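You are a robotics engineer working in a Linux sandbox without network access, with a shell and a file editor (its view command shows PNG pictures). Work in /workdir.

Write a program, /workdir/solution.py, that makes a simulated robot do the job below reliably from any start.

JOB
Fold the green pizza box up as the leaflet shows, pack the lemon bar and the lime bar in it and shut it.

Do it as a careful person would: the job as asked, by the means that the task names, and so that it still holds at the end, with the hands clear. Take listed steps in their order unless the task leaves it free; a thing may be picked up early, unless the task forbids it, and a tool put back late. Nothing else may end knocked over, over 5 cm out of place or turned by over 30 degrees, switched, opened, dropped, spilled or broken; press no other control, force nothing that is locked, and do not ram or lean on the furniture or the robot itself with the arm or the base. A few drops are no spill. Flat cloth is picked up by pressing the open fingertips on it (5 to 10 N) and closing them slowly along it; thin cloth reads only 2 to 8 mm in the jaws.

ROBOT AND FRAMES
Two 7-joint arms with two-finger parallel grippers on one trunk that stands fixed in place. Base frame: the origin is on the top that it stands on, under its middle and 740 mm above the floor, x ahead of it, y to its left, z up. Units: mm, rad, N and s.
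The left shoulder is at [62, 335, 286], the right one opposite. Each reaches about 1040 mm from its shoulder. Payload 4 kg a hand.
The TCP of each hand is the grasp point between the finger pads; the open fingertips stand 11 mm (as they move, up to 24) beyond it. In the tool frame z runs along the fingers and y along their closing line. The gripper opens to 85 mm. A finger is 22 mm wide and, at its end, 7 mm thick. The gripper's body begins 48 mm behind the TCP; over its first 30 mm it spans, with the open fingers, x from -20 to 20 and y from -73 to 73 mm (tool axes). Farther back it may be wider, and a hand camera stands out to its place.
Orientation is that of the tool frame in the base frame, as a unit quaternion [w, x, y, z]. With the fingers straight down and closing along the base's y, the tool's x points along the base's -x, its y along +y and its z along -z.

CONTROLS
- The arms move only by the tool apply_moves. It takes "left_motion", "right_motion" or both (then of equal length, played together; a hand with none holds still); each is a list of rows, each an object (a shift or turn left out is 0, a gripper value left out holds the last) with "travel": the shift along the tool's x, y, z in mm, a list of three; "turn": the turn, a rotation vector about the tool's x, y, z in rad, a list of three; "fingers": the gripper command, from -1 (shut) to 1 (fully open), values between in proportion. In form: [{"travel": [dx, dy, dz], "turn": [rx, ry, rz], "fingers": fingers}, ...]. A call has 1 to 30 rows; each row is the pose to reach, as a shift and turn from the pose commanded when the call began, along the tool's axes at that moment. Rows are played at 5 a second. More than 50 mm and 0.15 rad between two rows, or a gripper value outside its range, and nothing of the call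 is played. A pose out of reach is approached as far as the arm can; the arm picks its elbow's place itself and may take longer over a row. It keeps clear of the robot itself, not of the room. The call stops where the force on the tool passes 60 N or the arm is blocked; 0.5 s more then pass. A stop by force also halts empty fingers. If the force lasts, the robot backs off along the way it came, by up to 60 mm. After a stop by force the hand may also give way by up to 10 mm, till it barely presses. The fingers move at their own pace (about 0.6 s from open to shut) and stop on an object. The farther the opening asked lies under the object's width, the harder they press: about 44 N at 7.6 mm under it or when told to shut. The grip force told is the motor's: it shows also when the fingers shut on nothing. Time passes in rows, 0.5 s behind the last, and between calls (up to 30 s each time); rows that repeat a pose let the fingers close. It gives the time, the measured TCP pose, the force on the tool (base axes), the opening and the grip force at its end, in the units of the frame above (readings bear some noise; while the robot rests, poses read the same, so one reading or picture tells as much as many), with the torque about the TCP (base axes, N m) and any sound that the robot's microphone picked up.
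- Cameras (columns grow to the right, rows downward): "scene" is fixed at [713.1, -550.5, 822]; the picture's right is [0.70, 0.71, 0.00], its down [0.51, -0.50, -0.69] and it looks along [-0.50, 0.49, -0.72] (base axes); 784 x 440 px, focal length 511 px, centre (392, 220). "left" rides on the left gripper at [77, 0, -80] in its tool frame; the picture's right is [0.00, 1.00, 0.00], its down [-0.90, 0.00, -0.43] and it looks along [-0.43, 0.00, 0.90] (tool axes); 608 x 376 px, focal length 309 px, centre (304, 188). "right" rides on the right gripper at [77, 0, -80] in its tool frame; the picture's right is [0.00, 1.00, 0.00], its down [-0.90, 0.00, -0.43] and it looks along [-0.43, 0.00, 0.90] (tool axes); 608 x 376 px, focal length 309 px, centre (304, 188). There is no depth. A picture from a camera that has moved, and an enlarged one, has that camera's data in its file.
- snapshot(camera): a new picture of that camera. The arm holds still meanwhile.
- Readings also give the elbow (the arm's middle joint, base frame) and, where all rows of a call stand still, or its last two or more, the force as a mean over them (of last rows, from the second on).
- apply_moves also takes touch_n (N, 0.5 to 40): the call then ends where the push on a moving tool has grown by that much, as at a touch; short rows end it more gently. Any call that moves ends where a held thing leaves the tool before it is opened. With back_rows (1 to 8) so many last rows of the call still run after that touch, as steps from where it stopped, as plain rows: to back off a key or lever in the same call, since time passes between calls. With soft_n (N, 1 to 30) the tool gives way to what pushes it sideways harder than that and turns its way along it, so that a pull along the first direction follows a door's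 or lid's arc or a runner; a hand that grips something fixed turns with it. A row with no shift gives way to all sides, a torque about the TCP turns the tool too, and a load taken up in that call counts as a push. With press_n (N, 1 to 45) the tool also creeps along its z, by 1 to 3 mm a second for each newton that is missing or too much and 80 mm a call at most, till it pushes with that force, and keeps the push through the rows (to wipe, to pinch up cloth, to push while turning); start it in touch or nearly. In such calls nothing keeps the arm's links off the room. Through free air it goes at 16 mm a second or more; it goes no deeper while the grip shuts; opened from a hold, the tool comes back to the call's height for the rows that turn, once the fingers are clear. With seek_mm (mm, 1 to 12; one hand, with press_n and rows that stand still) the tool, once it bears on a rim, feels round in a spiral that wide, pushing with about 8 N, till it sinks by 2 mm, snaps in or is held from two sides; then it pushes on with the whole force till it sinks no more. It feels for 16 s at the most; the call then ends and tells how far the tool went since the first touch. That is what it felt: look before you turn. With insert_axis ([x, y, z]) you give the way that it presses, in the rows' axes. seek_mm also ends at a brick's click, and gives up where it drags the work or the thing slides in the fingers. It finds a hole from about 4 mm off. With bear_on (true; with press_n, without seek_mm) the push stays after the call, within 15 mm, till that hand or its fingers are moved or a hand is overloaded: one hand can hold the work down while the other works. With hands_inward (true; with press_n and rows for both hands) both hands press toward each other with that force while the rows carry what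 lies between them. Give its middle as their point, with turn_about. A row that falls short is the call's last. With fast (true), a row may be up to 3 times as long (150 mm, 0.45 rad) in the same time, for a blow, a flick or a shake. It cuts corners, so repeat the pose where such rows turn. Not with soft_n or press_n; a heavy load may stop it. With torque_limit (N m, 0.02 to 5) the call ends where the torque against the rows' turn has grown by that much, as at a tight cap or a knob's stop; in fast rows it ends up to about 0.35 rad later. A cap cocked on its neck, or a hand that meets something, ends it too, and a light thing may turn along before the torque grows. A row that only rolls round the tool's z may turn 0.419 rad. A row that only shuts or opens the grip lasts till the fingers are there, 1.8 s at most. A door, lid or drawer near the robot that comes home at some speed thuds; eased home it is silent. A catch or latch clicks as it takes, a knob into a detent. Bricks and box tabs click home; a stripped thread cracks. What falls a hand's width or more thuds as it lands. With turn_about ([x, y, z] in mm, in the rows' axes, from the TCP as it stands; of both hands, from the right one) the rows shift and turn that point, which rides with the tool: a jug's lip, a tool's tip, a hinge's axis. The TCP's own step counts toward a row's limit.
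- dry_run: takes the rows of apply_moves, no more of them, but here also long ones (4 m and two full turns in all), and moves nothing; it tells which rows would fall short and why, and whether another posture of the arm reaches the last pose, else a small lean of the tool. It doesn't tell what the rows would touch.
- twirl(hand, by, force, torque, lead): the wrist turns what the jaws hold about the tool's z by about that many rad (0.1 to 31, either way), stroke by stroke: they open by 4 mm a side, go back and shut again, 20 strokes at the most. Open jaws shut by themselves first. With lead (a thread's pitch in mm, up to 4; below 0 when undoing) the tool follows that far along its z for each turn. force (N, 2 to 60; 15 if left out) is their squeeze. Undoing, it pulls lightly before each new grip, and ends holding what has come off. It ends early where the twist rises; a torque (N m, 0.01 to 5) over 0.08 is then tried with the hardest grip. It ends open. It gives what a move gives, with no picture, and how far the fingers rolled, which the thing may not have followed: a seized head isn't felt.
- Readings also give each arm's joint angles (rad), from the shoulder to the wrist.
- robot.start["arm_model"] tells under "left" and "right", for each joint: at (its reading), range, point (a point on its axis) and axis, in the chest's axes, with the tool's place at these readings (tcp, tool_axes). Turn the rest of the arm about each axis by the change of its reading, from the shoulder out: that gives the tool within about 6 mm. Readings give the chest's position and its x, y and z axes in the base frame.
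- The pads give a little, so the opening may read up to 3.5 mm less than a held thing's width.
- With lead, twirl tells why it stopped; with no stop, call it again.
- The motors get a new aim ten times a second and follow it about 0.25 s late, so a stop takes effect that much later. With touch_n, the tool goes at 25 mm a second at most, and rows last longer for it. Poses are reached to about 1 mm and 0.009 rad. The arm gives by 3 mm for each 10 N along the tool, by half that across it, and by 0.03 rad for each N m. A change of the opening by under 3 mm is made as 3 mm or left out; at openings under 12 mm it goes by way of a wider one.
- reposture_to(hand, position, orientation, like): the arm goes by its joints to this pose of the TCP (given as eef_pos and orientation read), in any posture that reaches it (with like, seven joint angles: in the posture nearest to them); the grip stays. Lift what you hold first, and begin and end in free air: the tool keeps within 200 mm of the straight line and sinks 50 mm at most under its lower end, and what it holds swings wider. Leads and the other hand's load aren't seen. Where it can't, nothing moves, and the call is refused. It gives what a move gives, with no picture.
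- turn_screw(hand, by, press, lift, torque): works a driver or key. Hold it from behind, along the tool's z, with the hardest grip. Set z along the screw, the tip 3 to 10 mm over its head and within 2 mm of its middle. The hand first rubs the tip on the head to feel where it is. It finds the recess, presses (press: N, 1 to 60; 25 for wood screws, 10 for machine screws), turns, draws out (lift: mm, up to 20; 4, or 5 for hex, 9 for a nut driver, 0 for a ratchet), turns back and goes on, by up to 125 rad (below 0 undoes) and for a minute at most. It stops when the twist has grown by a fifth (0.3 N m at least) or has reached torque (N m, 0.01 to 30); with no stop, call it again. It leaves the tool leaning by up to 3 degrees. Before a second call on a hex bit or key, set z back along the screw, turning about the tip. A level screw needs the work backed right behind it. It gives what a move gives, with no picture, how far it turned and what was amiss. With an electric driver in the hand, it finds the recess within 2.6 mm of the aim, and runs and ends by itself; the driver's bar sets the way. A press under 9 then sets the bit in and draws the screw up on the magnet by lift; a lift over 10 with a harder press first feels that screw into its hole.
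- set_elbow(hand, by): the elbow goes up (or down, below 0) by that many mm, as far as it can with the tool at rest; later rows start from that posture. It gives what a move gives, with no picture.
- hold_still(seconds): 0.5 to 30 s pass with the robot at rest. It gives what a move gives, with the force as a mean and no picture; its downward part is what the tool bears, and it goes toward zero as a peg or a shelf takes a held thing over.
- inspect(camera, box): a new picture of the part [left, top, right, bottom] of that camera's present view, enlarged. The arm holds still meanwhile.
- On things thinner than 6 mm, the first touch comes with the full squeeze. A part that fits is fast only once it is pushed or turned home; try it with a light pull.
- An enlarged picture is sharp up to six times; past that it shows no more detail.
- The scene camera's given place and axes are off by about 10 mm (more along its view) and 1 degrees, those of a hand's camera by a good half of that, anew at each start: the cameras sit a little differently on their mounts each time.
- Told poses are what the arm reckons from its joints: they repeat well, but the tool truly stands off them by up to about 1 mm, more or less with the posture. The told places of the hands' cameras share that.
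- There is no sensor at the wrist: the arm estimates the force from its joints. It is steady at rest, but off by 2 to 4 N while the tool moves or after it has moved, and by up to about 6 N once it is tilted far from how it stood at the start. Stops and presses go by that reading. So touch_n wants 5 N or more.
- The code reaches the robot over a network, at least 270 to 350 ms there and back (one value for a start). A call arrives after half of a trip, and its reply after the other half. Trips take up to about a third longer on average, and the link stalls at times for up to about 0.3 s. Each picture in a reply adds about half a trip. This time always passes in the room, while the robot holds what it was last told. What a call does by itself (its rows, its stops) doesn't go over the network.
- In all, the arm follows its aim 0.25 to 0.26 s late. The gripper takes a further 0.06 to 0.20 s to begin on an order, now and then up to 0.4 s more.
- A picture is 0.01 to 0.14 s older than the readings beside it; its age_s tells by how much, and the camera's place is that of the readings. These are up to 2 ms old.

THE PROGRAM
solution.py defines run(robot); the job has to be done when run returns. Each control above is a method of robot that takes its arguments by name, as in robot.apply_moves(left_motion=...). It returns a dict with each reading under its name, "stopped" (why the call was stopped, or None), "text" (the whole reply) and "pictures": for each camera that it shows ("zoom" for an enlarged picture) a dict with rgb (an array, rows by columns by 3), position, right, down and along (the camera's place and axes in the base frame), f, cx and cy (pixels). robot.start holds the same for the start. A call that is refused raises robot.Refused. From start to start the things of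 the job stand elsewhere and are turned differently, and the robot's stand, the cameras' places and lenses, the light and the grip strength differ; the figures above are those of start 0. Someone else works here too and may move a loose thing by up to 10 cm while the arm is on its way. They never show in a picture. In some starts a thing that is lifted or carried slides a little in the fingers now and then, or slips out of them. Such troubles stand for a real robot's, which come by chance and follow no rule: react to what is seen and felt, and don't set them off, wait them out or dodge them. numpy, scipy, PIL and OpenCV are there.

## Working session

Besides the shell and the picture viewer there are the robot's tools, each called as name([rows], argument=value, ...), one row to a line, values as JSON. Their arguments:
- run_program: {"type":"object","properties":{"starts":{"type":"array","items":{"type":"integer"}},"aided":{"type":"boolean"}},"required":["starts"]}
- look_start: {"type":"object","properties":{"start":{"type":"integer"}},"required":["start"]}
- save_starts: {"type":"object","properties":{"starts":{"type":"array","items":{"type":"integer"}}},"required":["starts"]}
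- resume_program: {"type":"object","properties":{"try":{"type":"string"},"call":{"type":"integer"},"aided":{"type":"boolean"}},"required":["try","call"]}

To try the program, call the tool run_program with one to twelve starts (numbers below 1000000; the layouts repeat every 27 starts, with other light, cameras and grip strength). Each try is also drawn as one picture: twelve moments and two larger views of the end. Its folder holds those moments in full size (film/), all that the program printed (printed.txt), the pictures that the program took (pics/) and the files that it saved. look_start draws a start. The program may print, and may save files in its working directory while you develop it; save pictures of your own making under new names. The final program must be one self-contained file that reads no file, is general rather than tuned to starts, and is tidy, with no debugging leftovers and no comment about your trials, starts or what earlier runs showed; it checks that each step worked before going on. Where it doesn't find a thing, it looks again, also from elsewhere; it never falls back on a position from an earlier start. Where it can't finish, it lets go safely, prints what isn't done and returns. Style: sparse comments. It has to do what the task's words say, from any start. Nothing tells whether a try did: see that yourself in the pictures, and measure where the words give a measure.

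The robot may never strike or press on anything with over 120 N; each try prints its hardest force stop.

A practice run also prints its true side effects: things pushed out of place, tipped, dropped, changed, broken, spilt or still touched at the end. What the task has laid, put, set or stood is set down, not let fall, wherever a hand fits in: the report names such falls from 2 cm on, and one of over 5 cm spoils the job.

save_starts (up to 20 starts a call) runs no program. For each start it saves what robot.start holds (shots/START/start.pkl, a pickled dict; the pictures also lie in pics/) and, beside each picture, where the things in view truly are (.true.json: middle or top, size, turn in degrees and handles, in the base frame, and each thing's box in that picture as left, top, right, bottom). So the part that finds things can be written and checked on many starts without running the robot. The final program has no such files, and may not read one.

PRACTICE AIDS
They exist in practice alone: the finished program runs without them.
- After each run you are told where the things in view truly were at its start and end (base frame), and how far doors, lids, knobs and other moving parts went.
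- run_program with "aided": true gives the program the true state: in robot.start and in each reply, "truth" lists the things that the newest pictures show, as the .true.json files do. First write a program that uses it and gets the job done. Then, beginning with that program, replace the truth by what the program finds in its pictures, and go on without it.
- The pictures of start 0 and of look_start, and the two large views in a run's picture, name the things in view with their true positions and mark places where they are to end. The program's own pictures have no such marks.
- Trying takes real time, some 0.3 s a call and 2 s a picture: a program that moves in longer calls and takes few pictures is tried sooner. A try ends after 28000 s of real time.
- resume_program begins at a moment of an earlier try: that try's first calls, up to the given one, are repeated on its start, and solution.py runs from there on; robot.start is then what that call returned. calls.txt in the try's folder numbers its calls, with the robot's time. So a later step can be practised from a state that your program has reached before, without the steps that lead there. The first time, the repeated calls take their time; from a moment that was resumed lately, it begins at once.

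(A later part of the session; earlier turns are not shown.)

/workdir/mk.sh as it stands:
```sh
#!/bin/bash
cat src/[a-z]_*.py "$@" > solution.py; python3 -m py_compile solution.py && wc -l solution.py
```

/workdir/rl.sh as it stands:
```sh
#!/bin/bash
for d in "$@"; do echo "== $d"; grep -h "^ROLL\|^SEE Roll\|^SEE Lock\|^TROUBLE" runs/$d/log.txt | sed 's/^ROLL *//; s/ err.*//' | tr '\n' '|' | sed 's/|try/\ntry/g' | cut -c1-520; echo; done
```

```bash
cd /workdir; ./rl.sh $(ls runs | grep ^089) | cut -c1-430
```

```text
== 089_start50
TROUBLE a pose was out of reach @play<must<follow<fly<bring
try0|TROUBLE forced @go<perform<perform<do<h|SEE Roll front=56
try1|[62 64 44] e(26 55) F(-1 2)|[72 63 44] e(-5 57) F(-1 2)|[76 57 65] e(-24 47) F(-4 13)|[79 40 88] e(-21 44) F(19 16)|[90 68 112] e(-7 18) F(5 3)|[90 69 111] e(-6 27) F(18 -3)|[90 69 111] e(-6 27) F(18 -2)|[90 69 111] e(-5 18) F(14 6)|SEE Roll front=90|SEE Lock |TROUBLE enough @advance<work|

== 089_start57
try0|TROUBLE forced @go<perform<perform<do<h|SEE Roll front=50
try1|[68 65 40] e(26 56) F(-1 2)|[90 59 36] e(-4 57) F(-2 4)|[85 78 51] e(-23 43) F(1 5)|[89 71 103] e(-10 34) F(8 0)|[89 71 103] e(-11 22) F(10 7)|[90 70 110] e(-4 26) F(15 -2)|[90 70 110] e(-4 26) F(15 -2)|[90 74 106] e(-4 17) F(12 7)|SEE Roll front=91|SEE Lock |TROUBLE enough @advance<work|

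== 089_start59
TROUBLE a pose was out of reach @play<must<follow<fly<bring|TROUBLE a pose was out of reach @play<must<follow<fly<bring
try0|[90 70 109] e(-8 33) F(6 1)|[90 70 109] e(-8 19) F(10 7)|[90 70 110] e(-7 20) F(17 -2)|[90 70 110] e(-7 20) F(17 -2)|[90 76 105] e(-7 15) F(20 12)|SEE Roll front=89|SEE Lock |TROUBLE a pose was out of reach @play<must<follow<fly<bring|

== 089_start66
try0|TROUBLE forced @go<perform<perform<do<h|SEE Roll front=90|SEE Lock 
try1|[72 70 38] e(26 55) F(-1 4)|[90 62 33] e(-4 56) F(-2 3)|[85 80 49] e(-23 41) F(1 2)|[89 71 103] e(-9 33) F(7 -1)|[89 71 103] e(-10 21) F(8 7)|[90 70 110] e(-5 25) F(15 -2)|[90 70 110] e(-5 25) F(15 -2)|[90 73 108] e(-5 17) F(14 8)|SEE Roll front=90|SEE Lock |TROUBLE enough @advance<work|

== 089_start69
try0|[89 64 107] e(-10 35) F(6 -2)|[90 70 107] e(-9 20) F(5 5)|[90 70 110] e(-7 27) F(17 -3)|[90 70 110] e(-7 27) F(16 -3)|[90 71 109] e(-7 19) F(14 8)|SEE Roll front=93|SEE Lock |

== 089_start70
try0|[90 70 107] e(-9 32) F(7 0)|[90 70 107] e(-10 18) F(11 5)|[90 70 110] e(-7 20) F(15 -2)|[90 70 110] e(-7 20) F(15 -2)|[90 74 106] e(-6 14) F(18 11)|SEE Roll front=89|SEE Lock |TROUBLE a pose was out of reach @play<must<go<go<perform|TROUBLE a pose was out of reach @play<must<follow<fly<bring|TROUBLE a pose was out of reach @play<must<follow<fly<bring|TROUBLE a pose was out of reach @play<must<follow<fly<bring|TROUBLE a po

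== 089_start71
TROUBLE a pose was out of reach @play<must<go<go<perform
try0|TROUBLE forced @go<perform<perform<do<h|SEE Roll front=28
try1|[84 46 39] e(25 56) F(-4 0)|[92 57 39] e(11 58) F(-31 11)|TROUBLE stopped in row 8 (right hand): the force on the tool passed its limit at 61 N (the readings are from after the stop); the commanded pose is now the measured one @must<go<go<perform<perform|SEE Roll front=72
try2|[48 63 51] e(26 56) F(-2 1)|[70 61 48] e(-4 57) F(-2 2)|[82 61 67] e(-24 44) F(0 7)|[90 68 111] e(-7 34) F(3 0)|[90 74 106] e(-7 19) F(5 3)|[90 75 106] e(-4 26) F(18 -2)|[90 75 106] e(-4 26) F(18 -2)|[90 75 105] e(-3 18) F(16 8)|SEE Roll front=89|SEE Lock |TROUBLE enough @advance<work|

== 089_start76
try0|[90 68 111] e(-8 36) F(5 -2)|[90 76 104] e(-7 20) F(6 3)|[90 76 104] e(-4 27) F(18 -4)|[90 76 104] e(-4 27) F(17 -4)|[90 77 104] e(-4 19) F(15 7)|SEE Roll front=89|SEE Lock |TROUBLE packing the bars is not possible here @rule_out<pack<advance<advance<work|

== 089_start78
try0|[87 56 95] e(-15 40) F(13 5)|[90 78 102] e(-9 21) F(7 5)|[90 78 102] e(-8 28) F(19 -3)|[90 78 102] e(-8 28) F(19 -2)|[90 79 102] e(-7 20) F(16 10)|SEE Roll front=91|SEE Lock |

== 089_start83
try0|[90 70 108] e(-8 35) F(8 0)|[90 70 108] e(-9 21) F(9 8)|[90 70 110] e(-5 25) F(19 -4)|[90 70 110] e(-5 25) F(19 -4)|[90 73 107] e(-4 18) F(16 10)|SEE Roll front=92|SEE Lock |TROUBLE a pose was out of reach @play<must<carry<h<pack|TROUBLE stopped in row 1 (left hand): the held thing left the tool; the commanded pose is now the measured one @must<follow<carry<h<pack|TROUBLE a pose was out of reach @play<must<follow<fly<brin
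```

```bash
cd /workdir && cp -r src src_bak3 && ./mk.sh && wc solution.py src/*.py && ls runs | tail -15 && cat lg.sh
```

```text
2034 solution.py
  2034  12335  98211 solution.py
   296   1611  10928 src/a_geom.py
   377   2752  20703 src/b_vision.py
   124    499   5054 src/c_arms.py
   419   2794  20160 src/d_jobs.py
   168   1023   8377 src/e_plan.py
   237   1433  11612 src/f_pilot.py
   413   2223  21377 src/g_job.py
  4068  24670 196422 total
086_start73
086_start76
086_start78
087_start73
088_start76
089_start50
089_start57
089_start59
089_start66
089_start69
089_start70
089_start71
089_start76
089_start78
089_start83
#!/bin/bash
# lg.sh RUN from-pattern nlines
d=$(ls -d runs/$1 | tail -1)
if [ -z "$2" ]; then grep -v '^  #' $d/log.txt | cut -c1-170; else grep -m1 -A${3:-20} -E "$2" $d/log.txt | cut -c1-${4:-230}; fi
```

run_program(starts=[100,101,102,104,105,108,111,113])

```text
start 100: the program ran to its end; ended at 896 s after 419 calls; force stops 0; side effects: none; picture: runs/090_start100/film.png
truly, at the start (base frame, mm): green pizza box middle [161.0, 138.0, 2.0], turned -3.0 degrees; lemon bar middle [216.0, -281.0, 10.0], turned 22.0 degrees; green pizza box inside top [161.0, 139.0, 3.0], turned -3.0 degrees; lime bar middle [42.0, -147.0, 10.0], turned 68.0 degrees; leaflet middle [430.0, 244.0, 133.0], turned -93.0 degrees; green pizza box right front ear middle [256.0, 24.0, 2.0], turned to -0.0 degrees (shut 90.0, open 0.0); green pizza box right side middle [263.0, 131.0, 2.0], turned to -0.0 degrees (shut 90.0, open 0.0); loaf tin middle [495.0, -280.0, 35.0], turned -84.0 degrees; green pizza box right back ear middle [269.0, 238.0, 2.0], turned to 0.0 degrees (shut 90.0, open 0.0); green pizza box front wall middle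 [154.0, 30.0, 2.0], turned to -0.0 degrees (shut 90.0, open 0.0); green pizza box wall top middle [153.0, 2.0, 2.0], turned to -0.0 degrees (shut 90.0, open 0.0); green pizza box inner wall middle [151.0, -27.0, 2.0], turned to 0.0 degrees (shut 90.0, open 0.0); green pizza box back wall middle [167.0, 245.0, 2.0], turned to -0.0 degrees (shut 90.0, open 0.0); green pizza box right lid wing middle [265.0, 344.0, 2.0], turned to 0.0 degrees (shut 90.0, open 0.0); green pizza box left front ear middle [53.0, 36.0, 2.0], turned to -0.0 degrees (shut 90.0, open 0.0); green pizza box left side middle [59.0, 144.0, 2.0], turned to -0.0 degrees (shut 90.0, open 0.0)
truly, at the end (base frame, mm): green pizza box middle [345.0, -99.0, 2.0], turned 47.0 degrees; green pizza box inside top [344.0, -98.0, 3.0], turned 47.0 degrees; green pizza box lid middle [341.0, -95.0, 50.0], turned to 92.6 degrees (shut 90.0, open 0.0); green pizza box wall top middle [402.0, -153.0, 53.0], turned to 80.2 degrees (shut 90.0, open 0.0); green pizza box lid flap middle [393.0, -144.0, 28.0], turned to 101.2 degrees (shut 90.0, open 0.0); green pizza box inner wall middle [399.0, -150.0, 28.0], turned to 98.9 degrees (shut 90.0, open 0.0); green pizza box front wall middle [405.0, -155.0, 27.0], turned to 89.5 degrees (shut 90.0, open 0.0); green pizza box left lid wing middle [293.0, -150.0, 31.0], turned to 88.0 degrees (shut 90.0, open 0.0); green pizza box right lid wing middle [392.0, -44.0, 31.0], turned to 88.0 degrees (shut 90.0, open 0.0); green pizza box left side middle [293.0, -155.0, 27.0], turned to 90.0 degrees (shut 90.0, open 0.0); green pizza box right side middle [397.0, -44.0, 27.0], turned to 90.4 degrees (shut 90.0, open 0.0); green pizza box back wall middle [285.0, -43.0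, 27.0], turned to 89.0 degrees (shut 90.0, open 0.0); green pizza box right back ear middle [320.0, -11.0, 27.0], turned to 89.6 degrees (shut 90.0, open 0.0); leaflet middle [447.0, 268.0, 133.0], turned -87.0 degrees; loaf tin middle [497.0, -285.0, 35.0], turned -84.0 degrees
truly, parts that move: green pizza box right front ear turns from 90 (shut) to 0 (open) degrees: -0 at the start, -69.2 to 157.2 on the way, 89.6 at the end; green pizza box right side turns from 90 (shut) to 0 (open) degrees: -0 at the start, -0.1 to 158.1 on the way, 90.4 at the end; green pizza box right back ear turns from 90 (shut) to 0 (open) degrees: 0 at the start, -69.2 to 156.5 on the way, 89.6 at the end; green pizza box front wall turns from 90 (shut) to 0 (open) degrees: -0 at the start, -0.2 to 90.1 on the way, 89.5 at the end; green pizza box wall top turns from 90 (shut) to 0 (open) degrees: -0 at the start, -0 to 81 on the way, 80.2 at the end; green pizza box inner wall turns from 90 (shut) to 0 (open) degrees: 0 at the start, 0 to 110.2 on the way, 98.9 at the end; green pizza box back wall turns from 90 (shut) to 0 (open) degrees: -0 at the start, -3.5 to 89 on the way, 89 at the end; green pizza box right lid wing turns from 90 (shut) to 0 (open) degrees: 0 at the start, -0.1 to 107.3 on the way, 88 at the end
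The box is folded, holds both bars and is shut.

start 101: the program ran to its end; ended at 842 s after 385 calls; force stops 0; side effects: none; picture: runs/090_start101/film.png
truly, at the start (base frame, mm): green pizza box middle [87.0, -158.0, 2.0], turned -171.0 degrees; lemon bar middle [287.0, 126.0, 10.0], turned -17.0 degrees; green pizza box inside top [87.0, -160.0, 3.0], turned -171.0 degrees; lime bar middle [170.0, 142.0, 10.0], turned -85.0 degrees; green pizza box left lid wing middle [211.0, -354.0, 2.0], turned to 0.0 degrees (shut 90.0, open 0.0); green pizza box left back ear middle [204.0, -248.0, 2.0], turned to 0.0 degrees (shut 90.0, open 0.0); green pizza box left side middle [188.0, -142.0, 2.0], turned to -0.0 degrees (shut 90.0, open 0.0); green pizza box lid middle [119.0, -365.0, 2.0], turned to 0.0 degrees (shut 90.0, open 0.0)
truly, at the end (base frame, mm): green pizza box middle [238.0, -37.0, 2.0], turned -173.0 degrees; green pizza box inside top [239.0, -39.0, 3.0], turned -173.0 degrees; green pizza box left lid wing middle [311.0, -30.0, 30.0], turned to 88.0 degrees (shut 90.0, open 0.0); green pizza box left side middle [314.0, -28.0, 27.0], turned to 90.2 degrees (shut 90.0, open 0.0); green pizza box right lid wing middle [167.0, -48.0, 30.0], turned to 87.9 degrees (shut 90.0, open 0.0); green pizza box right side middle [162.0, -47.0, 27.0], turned to 89.8 degrees (shut 90.0, open 0.0); green pizza box lid middle [239.0, -42.0, 50.0], turned to 91.3 degrees (shut 90.0, open 0.0); green pizza box wall top middle [229.0, 41.0, 53.0], turned to 79.2 degrees (shut 90.0, open 0.0); green pizza box lid flap middle [230.0, 29.0, 27.0], turned to 101.1 degrees (shut 90.0, open 0.0); green pizza box inner wall middle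 [229.0, 37.0, 29.0], turned to 99.8 degrees (shut 90.0, open 0.0); green pizza box front wall middle [228.0, 44.0, 27.0], turned to 89.6 degrees (shut 90.0, open 0.0); green pizza box back wall middle [249.0, -118.0, 27.0], turned to 90.5 degrees (shut 90.0, open 0.0); leaflet middle [-178.0, -135.0, 133.0], turned 87.0 degrees
truly, parts that move: green pizza box left lid wing turns from 90 (shut) to 0 (open) degrees: 0 at the start, 0 to 98.9 on the way, 88 at the end; green pizza box left back ear turns from 90 (shut) to 0 (open) degrees: 0 at the start, -67.3 to 155.2 on the way, 90 at the end; green pizza box left side turns from 90 (shut) to 0 (open) degrees: -0 at the start, -0 to 157.5 on the way, 90.2 at the end; green pizza box lid turns from 90 (shut) to 0 (open) degrees: 0 at the start, -0.8 to 91.3 on the way, 91.3 at the end; green pizza box inner wall turns from 90 (shut) to 0 (open) degrees: 0 at the start, 0 to 107.8 on the way, 99.8 at the end; green pizza box left front ear turns from 90 (shut) to 0 (open) degrees: -0 at the start, -67.3 to 156.2 on the way, 89.6 at the end; green pizza box back wall turns from 90 (shut) to 0 (open) degrees: -0 at the start, -3.5 to 90.5 on the way, 90.5 at the end; green pizza box front wall turns from 90 (shut) to 0 (open) degrees: -0 at the start, -0.1 to 90.5 on the way, 89.6 at the end
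The box is folded, holds both bars and is shut.

start 102: the program ran to its end; ended at 768 s after 352 calls; force stops 0; side effects: none; picture: runs/090_start102/film.png
truly, at the start (base frame, mm): green pizza box middle [222.0, 272.0, 2.0], turned 170.0 degrees; lemon bar middle [161.0, 528.0, 10.0], turned -73.0 degrees; green pizza box inside top [222.0, 270.0, 3.0], turned 170.0 degrees; lime bar middle [30.0, 652.0, 10.0], turned 30.0 degrees; green pizza box left lid wing middle [275.0, 46.0, 2.0], turned to 0.0 degrees (shut 90.0, open 0.0); green pizza box left back ear middle [304.0, 148.0, 2.0], turned to 0.0 degrees (shut 90.0, open 0.0); green pizza box lid middle [185.0, 66.0, 2.0], turned to 0.0 degrees (shut 90.0, open 0.0); green pizza box lid flap middle [167.0, -30.0, 2.0], turned to 0.0 degrees (shut 90.0, open 0.0); green pizza box back wall middle [203.0, 166.0, 2.0], turned to -0.0 degrees (shut 90.0, open 0.0); green pizza box left side middle [323.0, 253.0, 2.0], turned to -0.0 degrees (shut 90.0, open 0.0); green pizza box right lid wing middle [94.0, 79.0, 2.0], turned to 0.0 degrees (shut 90.0, open 0.0); green pizza box right back ear middle [103.0, 185.0, 2.0], turned to 0.0 degrees (shut 90.0, open 0.0); loaf tin middle [-245.0, 630.0, 35.0], turned 96.0 degrees; green pizza box left front ear middle [342.0, 359.0, 2.0], turned to -0.0 degrees (shut 90.0, open 0.0)
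truly, at the end (base frame, mm): green pizza box middle [227.0, 98.0, 2.0], turned -180.0 degrees; green pizza box inside top [227.0, 96.0, 3.0], turned -180.0 degrees; green pizza box lid middle [227.0, 94.0, 50.0], turned to 91.4 degrees (shut 90.0, open 0.0); green pizza box back wall middle [227.0, 17.0, 27.0], turned to 90.5 degrees (shut 90.0, open 0.0); green pizza box left lid wing middle [300.0, 96.0, 30.0], turned to 88.1 degrees (shut 90.0, open 0.0); green pizza box left side middle [303.0, 98.0, 27.0], turned to 90.9 degrees (shut 90.0, open 0.0); green pizza box right lid wing middle [155.0, 96.0, 30.0], turned to 88.0 degrees (shut 90.0, open 0.0); green pizza box right side middle [151.0, 98.0, 27.0], turned to 89.9 degrees (shut 90.0, open 0.0); green pizza box wall top middle [227.0, 177.0, 53.0], turned to 80.3 degrees (shut 90.0, open 0.0); green pizza box lid flap middle [227.0, 165.0, 27.0], turned to 101.1 degrees (shut 90.0, open 0.0); green pizza box inner wall middle [227.0, 173.0, 28.0], turned to 98.8 degrees (shut 90.0, open 0.0); green pizza box front wall middle [227.0, 180.0, 27.0], turned to 89.5 degrees (shut 90.0, open 0.0); leaflet middle [-183.0, 211.0, 133.0], turned 83.0 degrees
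truly, parts that move: green pizza box left lid wing turns from 90 (shut) to 0 (open) degrees: 0 at the start, -0.1 to 104.3 on the way, 88.1 at the end; green pizza box left back ear turns from 90 (shut) to 0 (open) degrees: 0 at the start, -68.3 to 157.3 on the way, 90 at the end; green pizza box lid turns from 90 (shut) to 0 (open) degrees: 0 at the start, -0.7 to 91.4 on the way, 91.4 at the end; green pizza box lid flap turns from 90 (shut) to 0 (open) degrees: 0 at the start, 0 to 171.9 on the way, 101.1 at the end; green pizza box back wall turns from 90 (shut) to 0 (open) degrees: -0 at the start, -3.4 to 90.5 on the way, 90.5 at the end; green pizza box left side turns from 90 (shut) to 0 (open) degrees: -0 at the start, -0 to 157.8 on the way, 90.9 at the end; green pizza box right lid wing turns from 90 (shut) to 0 (open) degrees: 0 at the start, -0.1 to 100.3 on the way, 88 at the end; green pizza box right back ear turns from 90 (shut) to 0 (open) degrees: 0 at the start, -58.4 to 159 on the way, 90.8 at the end
The box is folded, holds both bars and is shut.

start 104: the program ran to its end; ended at 794 s after 359 calls; force stops 0; side effects: none; picture: runs/090_start104/film.png
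truly, at the start (base frame, mm): green pizza box middle [179.0, 78.0, 2.0], turned 36.0 degrees; lemon bar middle [-1.0, -163.0, 10.0], turned 154.0 degrees; green pizza box inside top [178.0, 79.0, 3.0], turned 36.0 degrees; lime bar middle [140.0, -189.0, 10.0], turned 177.0 degrees; leaflet middle [477.0, 81.0, 133.0], turned -91.0 degrees; loaf tin middle [495.0, -280.0, 35.0], turned -84.0 degrees; green pizza box right front ear middle [324.0, 49.0, 2.0], turned to -0.0 degrees (shut 90.0, open 0.0); green pizza box inner wall middle [275.0, -56.0, 2.0], turned to 0.0 degrees (shut 90.0, open 0.0); green pizza box wall top middle [258.0, -33.0, 2.0], turned to -0.0 degrees (shut 90.0, open 0.0)
truly, at the end (base frame, mm): green pizza box inside top [211.0, -27.0, 3.0], turned 1.0 degrees; green pizza box lid middle [211.0, -24.0, 50.0], turned to 91.2 degrees (shut 90.0, open 0.0); green pizza box wall top middle [212.0, -108.0, 53.0], turned to 79.7 degrees (shut 90.0, open 0.0); green pizza box right lid wing middle [283.0, -26.0, 31.0], turned to 88.1 degrees (shut 90.0, open 0.0); green pizza box right side middle [287.0, -28.0, 27.0], turned to 90.8 degrees (shut 90.0, open 0.0); green pizza box back wall middle [210.0, 52.0, 27.0], turned to 90.5 degrees (shut 90.0, open 0.0); green pizza box lid flap middle [211.0, -96.0, 28.0], turned to 100.1 degrees (shut 90.0, open 0.0); green pizza box inner wall middle [212.0, -104.0, 29.0], turned to 99.4 degrees (shut 90.0, open 0.0); green pizza box left lid wing middle [138.0, -28.0, 31.0], turned to 87.9 degrees (shut 90.0, open 0.0); green pizza box front wall middle [212.0, -111.0, 27.0], turned to 89.5 degrees (shut 90.0, open 0.0); green pizza box left side middle [134.0, -30.0, 27.0], turned to 89.8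 degrees (shut 90.0, open 0.0); leaflet middle [477.0, 81.0, 133.0], turned -91.0 degrees; loaf tin middle [495.0, -280.0, 35.0], turned -84.0 degrees
truly, parts that move: green pizza box right front ear turns from 90 (shut) to 0 (open) degrees: -0 at the start, -72.6 to 155.4 on the way, 89.6 at the end; green pizza box inner wall turns from 90 (shut) to 0 (open) degrees: 0 at the start, 0 to 112.3 on the way, 99.4 at the end; green pizza box wall top turns from 90 (shut) to 0 (open) degrees: -0 at the start, -0.1 to 80.1 on the way, 79.7 at the end; green pizza box right back ear turns from 90 (shut) to 0 (open) degrees: 0 at the start, -72.6 to 155.5 on the way, 90 at the end; green pizza box back wall turns from 90 (shut) to 0 (open) degrees: -0 at the start, -3.7 to 90.5 on the way, 90.5 at the end; green pizza box right side turns from 90 (shut) to 0 (open) degrees: -0 at the start, -0.1 to 159.1 on the way, 90.8 at the end; green pizza box right lid wing turns from 90 (shut) to 0 (open) degrees: 0 at the start, -0.1 to 105.7 on the way, 88.1 at the end; green pizza box lid turns from 90 (shut) to 0 (open) degrees: 0 at the start, -0.8 to 91.2 on the way, 91.2 at the end
The box is folded, holds both bars and is shut.

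start 105: the program ran to its end; ended at 755 s after 360 calls; force stops 0; side effects: none; picture: runs/090_start105/film.png
truly, at the start (base frame, mm): green pizza box middle [232.0, -163.0, 2.0], turned 179.0 degrees; lemon bar middle [255.0, 114.0, 10.0], turned 42.0 degrees; green pizza box inside top [232.0, -165.0, 3.0], turned 179.0 degrees; lime bar middle [124.0, 127.0, 10.0], turned -9.0 degrees; green pizza box left front ear middle [335.0, -57.0, 2.0], turned to -0.0 degrees (shut 90.0, open 0.0); green pizza box left back ear middle [333.0, -271.0, 2.0], turned to 0.0 degrees (shut 90.0, open 0.0); green pizza box inner wall middle [234.0, 2.0, 2.0], turned to 0.0 degrees (shut 90.0, open 0.0); green pizza box left lid wing middle [321.0, -377.0, 2.0], turned to 0.0 degrees (shut 90.0, open 0.0); green pizza box wall top middle [234.0, -27.0, 2.0], turned to -0.0 degrees (shut 90.0, open 0.0); green pizza box left side middle [334.0, -164.0, 2.0], turned to -0.0 degrees (shut 90.0, open 0.0); green pizza box front wall middle [233.0, -56.0, 2.0], turned to -0.0 degrees (shut 90.0, open 0.0); green pizza box back wall middle [231.0, -270.0, 2.0], turned to -0.0 degrees (shut 90.0, open 0.0); green pizza box lid middle [230.0, -372.0, 2.0], turned to 0.0 degrees (shut 90.0, open 0.0); green pizza box lid flap middle [229.0, -470.0, 2.0], turned to 0.0 degrees (shut 90.0, open 0.0); green pizza box right front ear middle [131.0, -54.0, 2.0], turned to -0.0 degrees (shut 90.0, open 0.0)
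truly, at the end (base frame, mm): green pizza box middle [259.0, -13.0, 2.0], turned 178.0 degrees; green pizza box inside top [259.0, -15.0, 3.0], turned 178.0 degrees; green pizza box lid middle [259.0, -17.0, 50.0], turned to 91.5 degrees (shut 90.0, open 0.0); green pizza box wall top middle [262.0, 66.0, 53.0], turned to 79.9 degrees (shut 90.0, open 0.0); green pizza box inner wall middle [262.0, 62.0, 29.0], turned to 99.1 degrees (shut 90.0, open 0.0); green pizza box lid flap middle [261.0, 54.0, 27.0], turned to 100.7 degrees (shut 90.0, open 0.0); green pizza box front wall middle [262.0, 69.0, 27.0], turned to 89.5 degrees (shut 90.0, open 0.0); green pizza box right lid wing middle [187.0, -13.0, 30.0], turned to 88.0 degrees (shut 90.0, open 0.0); green pizza box right side middle [183.0, -11.0, 27.0], turned to 89.9 degrees (shut 90.0, open 0.0); green pizza box left lid wing middle [332.0, -17.0, 30.0], turned to 88.1 degrees (shut 90.0, open 0.0); green pizza box left side middle [335.0, -15.0, 27.0], turned to 91.1 degrees (shut 90.0, open 0.0); green pizza box back wall middle [257.0, -94.0, 27.0], turned to 90.5 degrees (shut 90.0, open 0.0); green pizza box right back ear middle [209.0, -90.0, 27.0], turned to 90.0 degrees (shut 90.0, open 0.0)
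truly, parts that move: green pizza box left front ear turns from 90 (shut) to 0 (open) degrees: -0 at the start, -66.1 to 156.7 on the way, 89.6 at the end; green pizza box left back ear turns from 90 (shut) to 0 (open) degrees: 0 at the start, -68.7 to 154.3 on the way, 90 at the end; green pizza box inner wall turns from 90 (shut) to 0 (open) degrees: 0 at the start, 0 to 110.3 on the way, 99.1 at the end; green pizza box left lid wing turns from 90 (shut) to 0 (open) degrees: 0 at the start, -0.1 to 104.9 on the way, 88.1 at the end; green pizza box wall top turns from 90 (shut) to 0 (open) degrees: -0 at the start, -0.1 to 80.7 on the way, 79.9 at the end; green pizza box left side turns from 90 (shut) to 0 (open) degrees: -0 at the start, -0.1 to 157.9 on the way, 91.1 at the end; green pizza box front wall turns from 90 (shut) to 0 (open) degrees: -0 at the start, -0.2 to 90 on the way, 89.5 at the end; green pizza box back wall turns from 90 (shut) to 0 (open) degrees: -0 at the start, -3.5 to 90.5 on the way, 90.5 at the end
The box is folded, holds both bars and is shut.

start 108: the program ran to its end; ended at 768 s after 370 calls; force stops 0; side effects: none; picture: runs/090_start108/film.png
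truly, at the start (base frame, mm): green pizza box middle [149.0, -112.0, 2.0], turned -168.0 degrees; lemon bar middle [288.0, 205.0, 10.0], turned -160.0 degrees; green pizza box inside top [150.0, -113.0, 3.0], turned -168.0 degrees; lime bar middle [45.0, 204.0, 10.0], turned -53.0 degrees; green pizza box left side middle [249.0, -91.0, 2.0], turned to -0.0 degrees (shut 90.0, open 0.0); green pizza box left front ear middle [228.0, 14.0, 2.0], turned to -0.0 degrees (shut 90.0, open 0.0); green pizza box left back ear middle [271.0, -195.0, 2.0], turned to 0.0 degrees (shut 90.0, open 0.0); green lolly mould middle [590.0, 784.0, 39.0], turned 0.0 degrees; green pizza box front wall middle [128.0, -6.0, 2.0], turned to -0.0 degrees (shut 90.0, open 0.0); purple lolly mould middle [515.0, 824.0, 39.0], turned 0.0 degrees; green pizza box wall top middle [122.0, 22.0, 2.0], turned to -0.0 degrees (shut 90.0, open 0.0); green pizza box inner wall middle [116.0, 50.0, 2.0], turned to 0.0 degrees (shut 90.0, open 0.0); green pizza box back wall middle [171.0, -217.0, 2.0], turned to -0.0 degrees (shut 90.0, open 0.0); green pizza box left lid wing middle [282.0, -301.0, 2.0], turned to 0.0 degrees (shut 90.0, open 0.0)
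truly, at the end (base frame, mm): green pizza box middle [308.0, 7.0, 2.0], turned 168.0 degrees; lemon bar middle [297.0, -38.0, 13.0], turned -102.0 degrees; green pizza box inside top [308.0, 5.0, 3.0], turned 168.0 degrees; lime bar middle [311.0, 27.0, 13.0], turned -102.0 degrees; green pizza box left lid wing middle [378.0, -10.0, 72.0], turned to 89.6 degrees (shut 90.0, open 0.0); green pizza box lid flap middle [321.0, 66.0, 102.0], turned to 101.4 degrees (shut 90.0, open 0.0); green pizza box left side middle [382.0, -9.0, 27.0], turned to 91.4 degrees (shut 90.0, open 0.0); green pizza box lid middle [305.0, -6.0, 88.0], turned to 62.6 degrees (shut 90.0, open 0.0); green pizza box wall top middle [325.0, 84.0, 53.0], turned to 80.0 degrees (shut 90.0, open 0.0); green pizza box inner wall middle [324.0, 80.0, 29.0], turned to 99.1 degrees (shut 90.0, open 0.0); green pizza box front wall middle [326.0, 87.0, 27.0], turned to 89.5 degrees (shut 90.0, open 0.0); green pizza box left back ear middle [338.0, -79.0, 26.0], turned to 90.3 degrees (shut 90.0, open 0.0); green pizza box right lid wing middle [237.0, 21.0, 72.0], turned to 87.9 degrees (shut 90.0, open 0.0); green pizza box back wall middle [291.0, -73.0, 27.0], turned to 90.1 degrees (shut 90.0, open 0.0); green pizza box right side middle [234.0, 23.0, 27.0], turned to 90.0 degrees (shut 90.0, open 0.0); green pizza box right back ear middle [245.0, -59.0, 27.0], turned to 89.9 degrees (shut 90.0, open 0.0)
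truly, parts that move: green pizza box left side turns from 90 (shut) to 0 (open) degrees: -0 at the start, -0.1 to 158.2 on the way, 91.4 at the end; green pizza box left front ear turns from 90 (shut) to 0 (open) degrees: -0 at the start, -69.8 to 159.1 on the way, 89.6 at the end; green pizza box left back ear turns from 90 (shut) to 0 (open) degrees: 0 at the start, -69.7 to 158.6 on the way, 90.3 at the end; green pizza box front wall turns from 90 (shut) to 0 (open) degrees: -0 at the start, -0.1 to 90 on the way, 89.5 at the end; green pizza box wall top turns from 90 (shut) to 0 (open) degrees: -0 at the start, -0.1 to 81.3 on the way, 80 at the end; green pizza box inner wall turns from 90 (shut) to 0 (open) degrees: 0 at the start, 0 to 112 on the way, 99.1 at the end; green pizza box back wall turns from 90 (shut) to 0 (open) degrees: -0 at the start, -3.2 to 90.1 on the way, 90.1 at the end; green pizza box left lid wing turns from 90 (shut) to 0 (open) degrees: 0 at the start, -0.1 to 105.9 on the way, 89.6 at the end
Stopped: a pose was out of reach
Not done: bringing the lid down, shutting the lid

start 111: the program ran to its end; ended at 878 s after 410 calls; force stops 0; side effects: none; picture: runs/090_start111/film.png
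truly, at the start (base frame, mm): green pizza box middle [202.0, -124.0, 2.0], turned -158.0 degrees; lemon bar middle [236.0, 179.0, 10.0], turned -165.0 degrees; green pizza box inside top [203.0, -126.0, 3.0], turned -158.0 degrees; lime bar middle [-1.0, 116.0, 10.0], turned -96.0 degrees; green pizza box left back ear middle [337.0, -185.0, 2.0], turned to 0.0 degrees (shut 90.0, open 0.0); green pizza box left side middle [297.0, -86.0, 2.0], turned to -0.0 degrees (shut 90.0, open 0.0); green pizza box left lid wing middle [368.0, -287.0, 2.0], turned to 0.0 degrees (shut 90.0, open 0.0); green pizza box back wall middle [243.0, -224.0, 2.0], turned to -0.0 degrees (shut 90.0, open 0.0); green pizza box left front ear middle [256.0, 14.0, 2.0], turned to -0.0 degrees (shut 90.0, open 0.0); green pizza box lid middle [282.0, -318.0, 2.0], turned to -0.0 degrees (shut 90.0, open 0.0); green pizza box front wall middle [162.0, -25.0, 2.0], turned to -0.0 degrees (shut 90.0, open 0.0); green pizza box lid flap middle [318.0, -408.0, 2.0], turned to 0.0 degrees (shut 90.0, open 0.0); green pizza box wall top middle [151.0, 2.0, 2.0], turned to -0.0 degrees (shut 90.0, open 0.0); green pizza box right back ear middle [148.0, -262.0, 2.0], turned to 0.0 degrees (shut 90.0, open 0.0); green pizza box inner wall middle [140.0, 28.0, 2.0], turned to -0.0 degrees (shut 90.0, open 0.0); green pizza box right side middle [108.0, -163.0, 2.0], turned to -0.0 degrees (shut 90.0, open 0.0)
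truly, at the end (base frame, mm): green pizza box middle [224.0, 11.0, 2.0], turned 180.0 degrees; green pizza box inside top [224.0, 9.0, 3.0], turned 180.0 degrees; green pizza box left lid wing middle [297.0, 9.0, 31.0], turned to 88.0 degrees (shut 90.0, open 0.0); green pizza box left side middle [301.0, 10.0, 27.0], turned to 89.9 degrees (shut 90.0, open 0.0); green pizza box right lid wing middle [152.0, 9.0, 31.0], turned to 88.0 degrees (shut 90.0, open 0.0); green pizza box right side middle [148.0, 11.0, 27.0], turned to 90.3 degrees (shut 90.0, open 0.0); green pizza box lid middle [224.0, 6.0, 50.0], turned to 91.2 degrees (shut 90.0, open 0.0); green pizza box wall top middle [225.0, 89.0, 53.0], turned to 80.4 degrees (shut 90.0, open 0.0); green pizza box lid flap middle [225.0, 78.0, 28.0], turned to 101.3 degrees (shut 90.0, open 0.0); green pizza box inner wall middle [225.0, 85.0, 28.0], turned to 98.6 degrees (shut 90.0, open 0.0); green pizza box front wall middle [225.0, 93.0, 27.0], turned to 89.5 degrees (shut 90.0, open 0.0); green pizza box back wall middle [224.0, -71.0, 27.0], turned to 90.5 degrees (shut 90.0, open 0.0); leaflet middle [-163.0, -288.0, 133.0], turned 100.0 degrees
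truly, parts that move: green pizza box left back ear turns from 90 (shut) to 0 (open) degrees: 0 at the start, -68.2 to 157.9 on the way, 90.4 at the end; green pizza box left side turns from 90 (shut) to 0 (open) degrees: -0 at the start, -0.1 to 157.8 on the way, 89.9 at the end; green pizza box left lid wing turns from 90 (shut) to 0 (open) degrees: 0 at the start, -0.1 to 103.9 on the way, 88 at the end; green pizza box back wall turns from 90 (shut) to 0 (open) degrees: -0 at the start, -3.7 to 90.5 on the way, 90.5 at the end; green pizza box left front ear turns from 90 (shut) to 0 (open) degrees: -0 at the start, -68.3 to 158.6 on the way, 89.6 at the end; green pizza box lid turns from 90 (shut) to 0 (open) degrees: -0 at the start, -0.7 to 91.2 on the way, 91.2 at the end; green pizza box front wall turns from 90 (shut) to 0 (open) degrees: -0 at the start, -0.4 to 90.6 on the way, 89.5 at the end; green pizza box lid flap turns from 90 (shut) to 0 (open) degrees: 0 at the start, 0 to 172 on the way, 101.3 at the end
The box is folded, holds both bars and is shut.

start 113: the program ran to its end; ended at 734 s after 331 calls; force stops 0; side effects: none; picture: runs/090_start113/film.png
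truly, at the start (base frame, mm): green pizza box middle [50.0, 179.0, 2.0], turned 5.0 degrees; lemon bar middle [18.0, -181.0, 10.0], turned 175.0 degrees; green pizza box inside top [50.0, 180.0, 3.0], turned 5.0 degrees; lime bar middle [272.0, -172.0, 10.0], turned 82.0 degrees; leaflet middle [343.0, 239.0, 133.0], turned -86.0 degrees; loaf tin middle [445.0, -230.0, 35.0], turned -84.0 degrees; green pizza box right side middle [152.0, 187.0, 2.0], turned to -0.0 degrees (shut 90.0, open 0.0); green pizza box right front ear middle [161.0, 80.0, 2.0], turned to -0.0 degrees (shut 90.0, open 0.0); green pizza box right lid wing middle [124.0, 398.0, 2.0], turned to 0.0 degrees (shut 90.0, open 0.0)
truly, at the end (base frame, mm): green pizza box middle [150.0, -26.0, 2.0], turned 11.0 degrees; lemon bar middle [-40.0, -180.0, 10.0], turned 30.0 degrees; green pizza box inside top [150.0, -24.0, 3.0], turned 11.0 degrees; lime bar middle [-60.0, -318.0, 10.0], turned -150.0 degrees; green pizza box left lid wing middle [29.0, 167.0, 18.0], turned to 58.5 degrees (shut 90.0, open 0.0); green pizza box lid middle [110.0, 180.0, 2.0], turned to 0.8 degrees (shut 90.0, open 0.0); green pizza box right lid wing middle [200.0, 200.0, 2.0], turned to 0.5 degrees (shut 90.0, open 0.0); green pizza box right back ear middle [182.0, 60.0, 27.0], turned to 90.4 degrees (shut 90.0, open 0.0); green pizza box lid flap middle [92.0, 275.0, 2.0], turned to 0.2 degrees (shut 90.0, open 0.0); green pizza box back wall middle [130.0, 80.0, 2.0], turned to -1.0 degrees (shut 90.0, open 0.0); green pizza box left back ear middle [89.0, 43.0, 27.0], turned to 87.8 degrees (shut 90.0, open 0.0); leaflet middle [343.0, 239.0, 133.0], turned -86.0 degrees; green pizza box right side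 middle [225.0, -11.0, 28.0], turned to 91.4 degrees (shut 90.0, open 0.0); green pizza box left side middle [76.0, -40.0, 28.0], turned to 91.4 degrees (shut 90.0, open 0.0); green pizza box inner wall middle [165.0, -99.0, 29.0], turned to 99.4 degrees (shut 90.0, open 0.0)
truly, parts that move: green pizza box right side turns from 90 (shut) to 0 (open) degrees: -0 at the start, -0.1 to 156.3 on the way, 91.4 at the end; green pizza box right front ear turns from 90 (shut) to 0 (open) degrees: -0 at the start, -63.5 to 154.2 on the way, 89.6 at the end; green pizza box right lid wing turns from 90 (shut) to 0 (open) degrees: 0 at the start, 0 to 0.5 on the way, 0.5 at the end; green pizza box front wall turns from 90 (shut) to 0 (open) degrees: -0 at the start, -0.2 to 90 on the way, 89.6 at the end; green pizza box back wall turns from 90 (shut) to 0 (open) degrees: -0 at the start, -2.9 to 0.2 on the way, -1 at the end; green pizza box wall top turns from 90 (shut) to 0 (open) degrees: -0 at the start, -0.1 to 79.7 on the way, 79.6 at the end; green pizza box inner wall turns from 90 (shut) to 0 (open) degrees: 0 at the start, 0 to 104.6 on the way, 99.4 at the end; green pizza box right back ear turns from 90 (shut) to 0 (open) degrees: 0 at the start, -63.5 to 157.6 on the way, 90.4 at the end
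Stopped: the hands can't get at the box for folding up a wing
Not done: folding up a wing, folding up a flap, raising the back wall, packing the bars, bringing the lid down, shutting the lid
```

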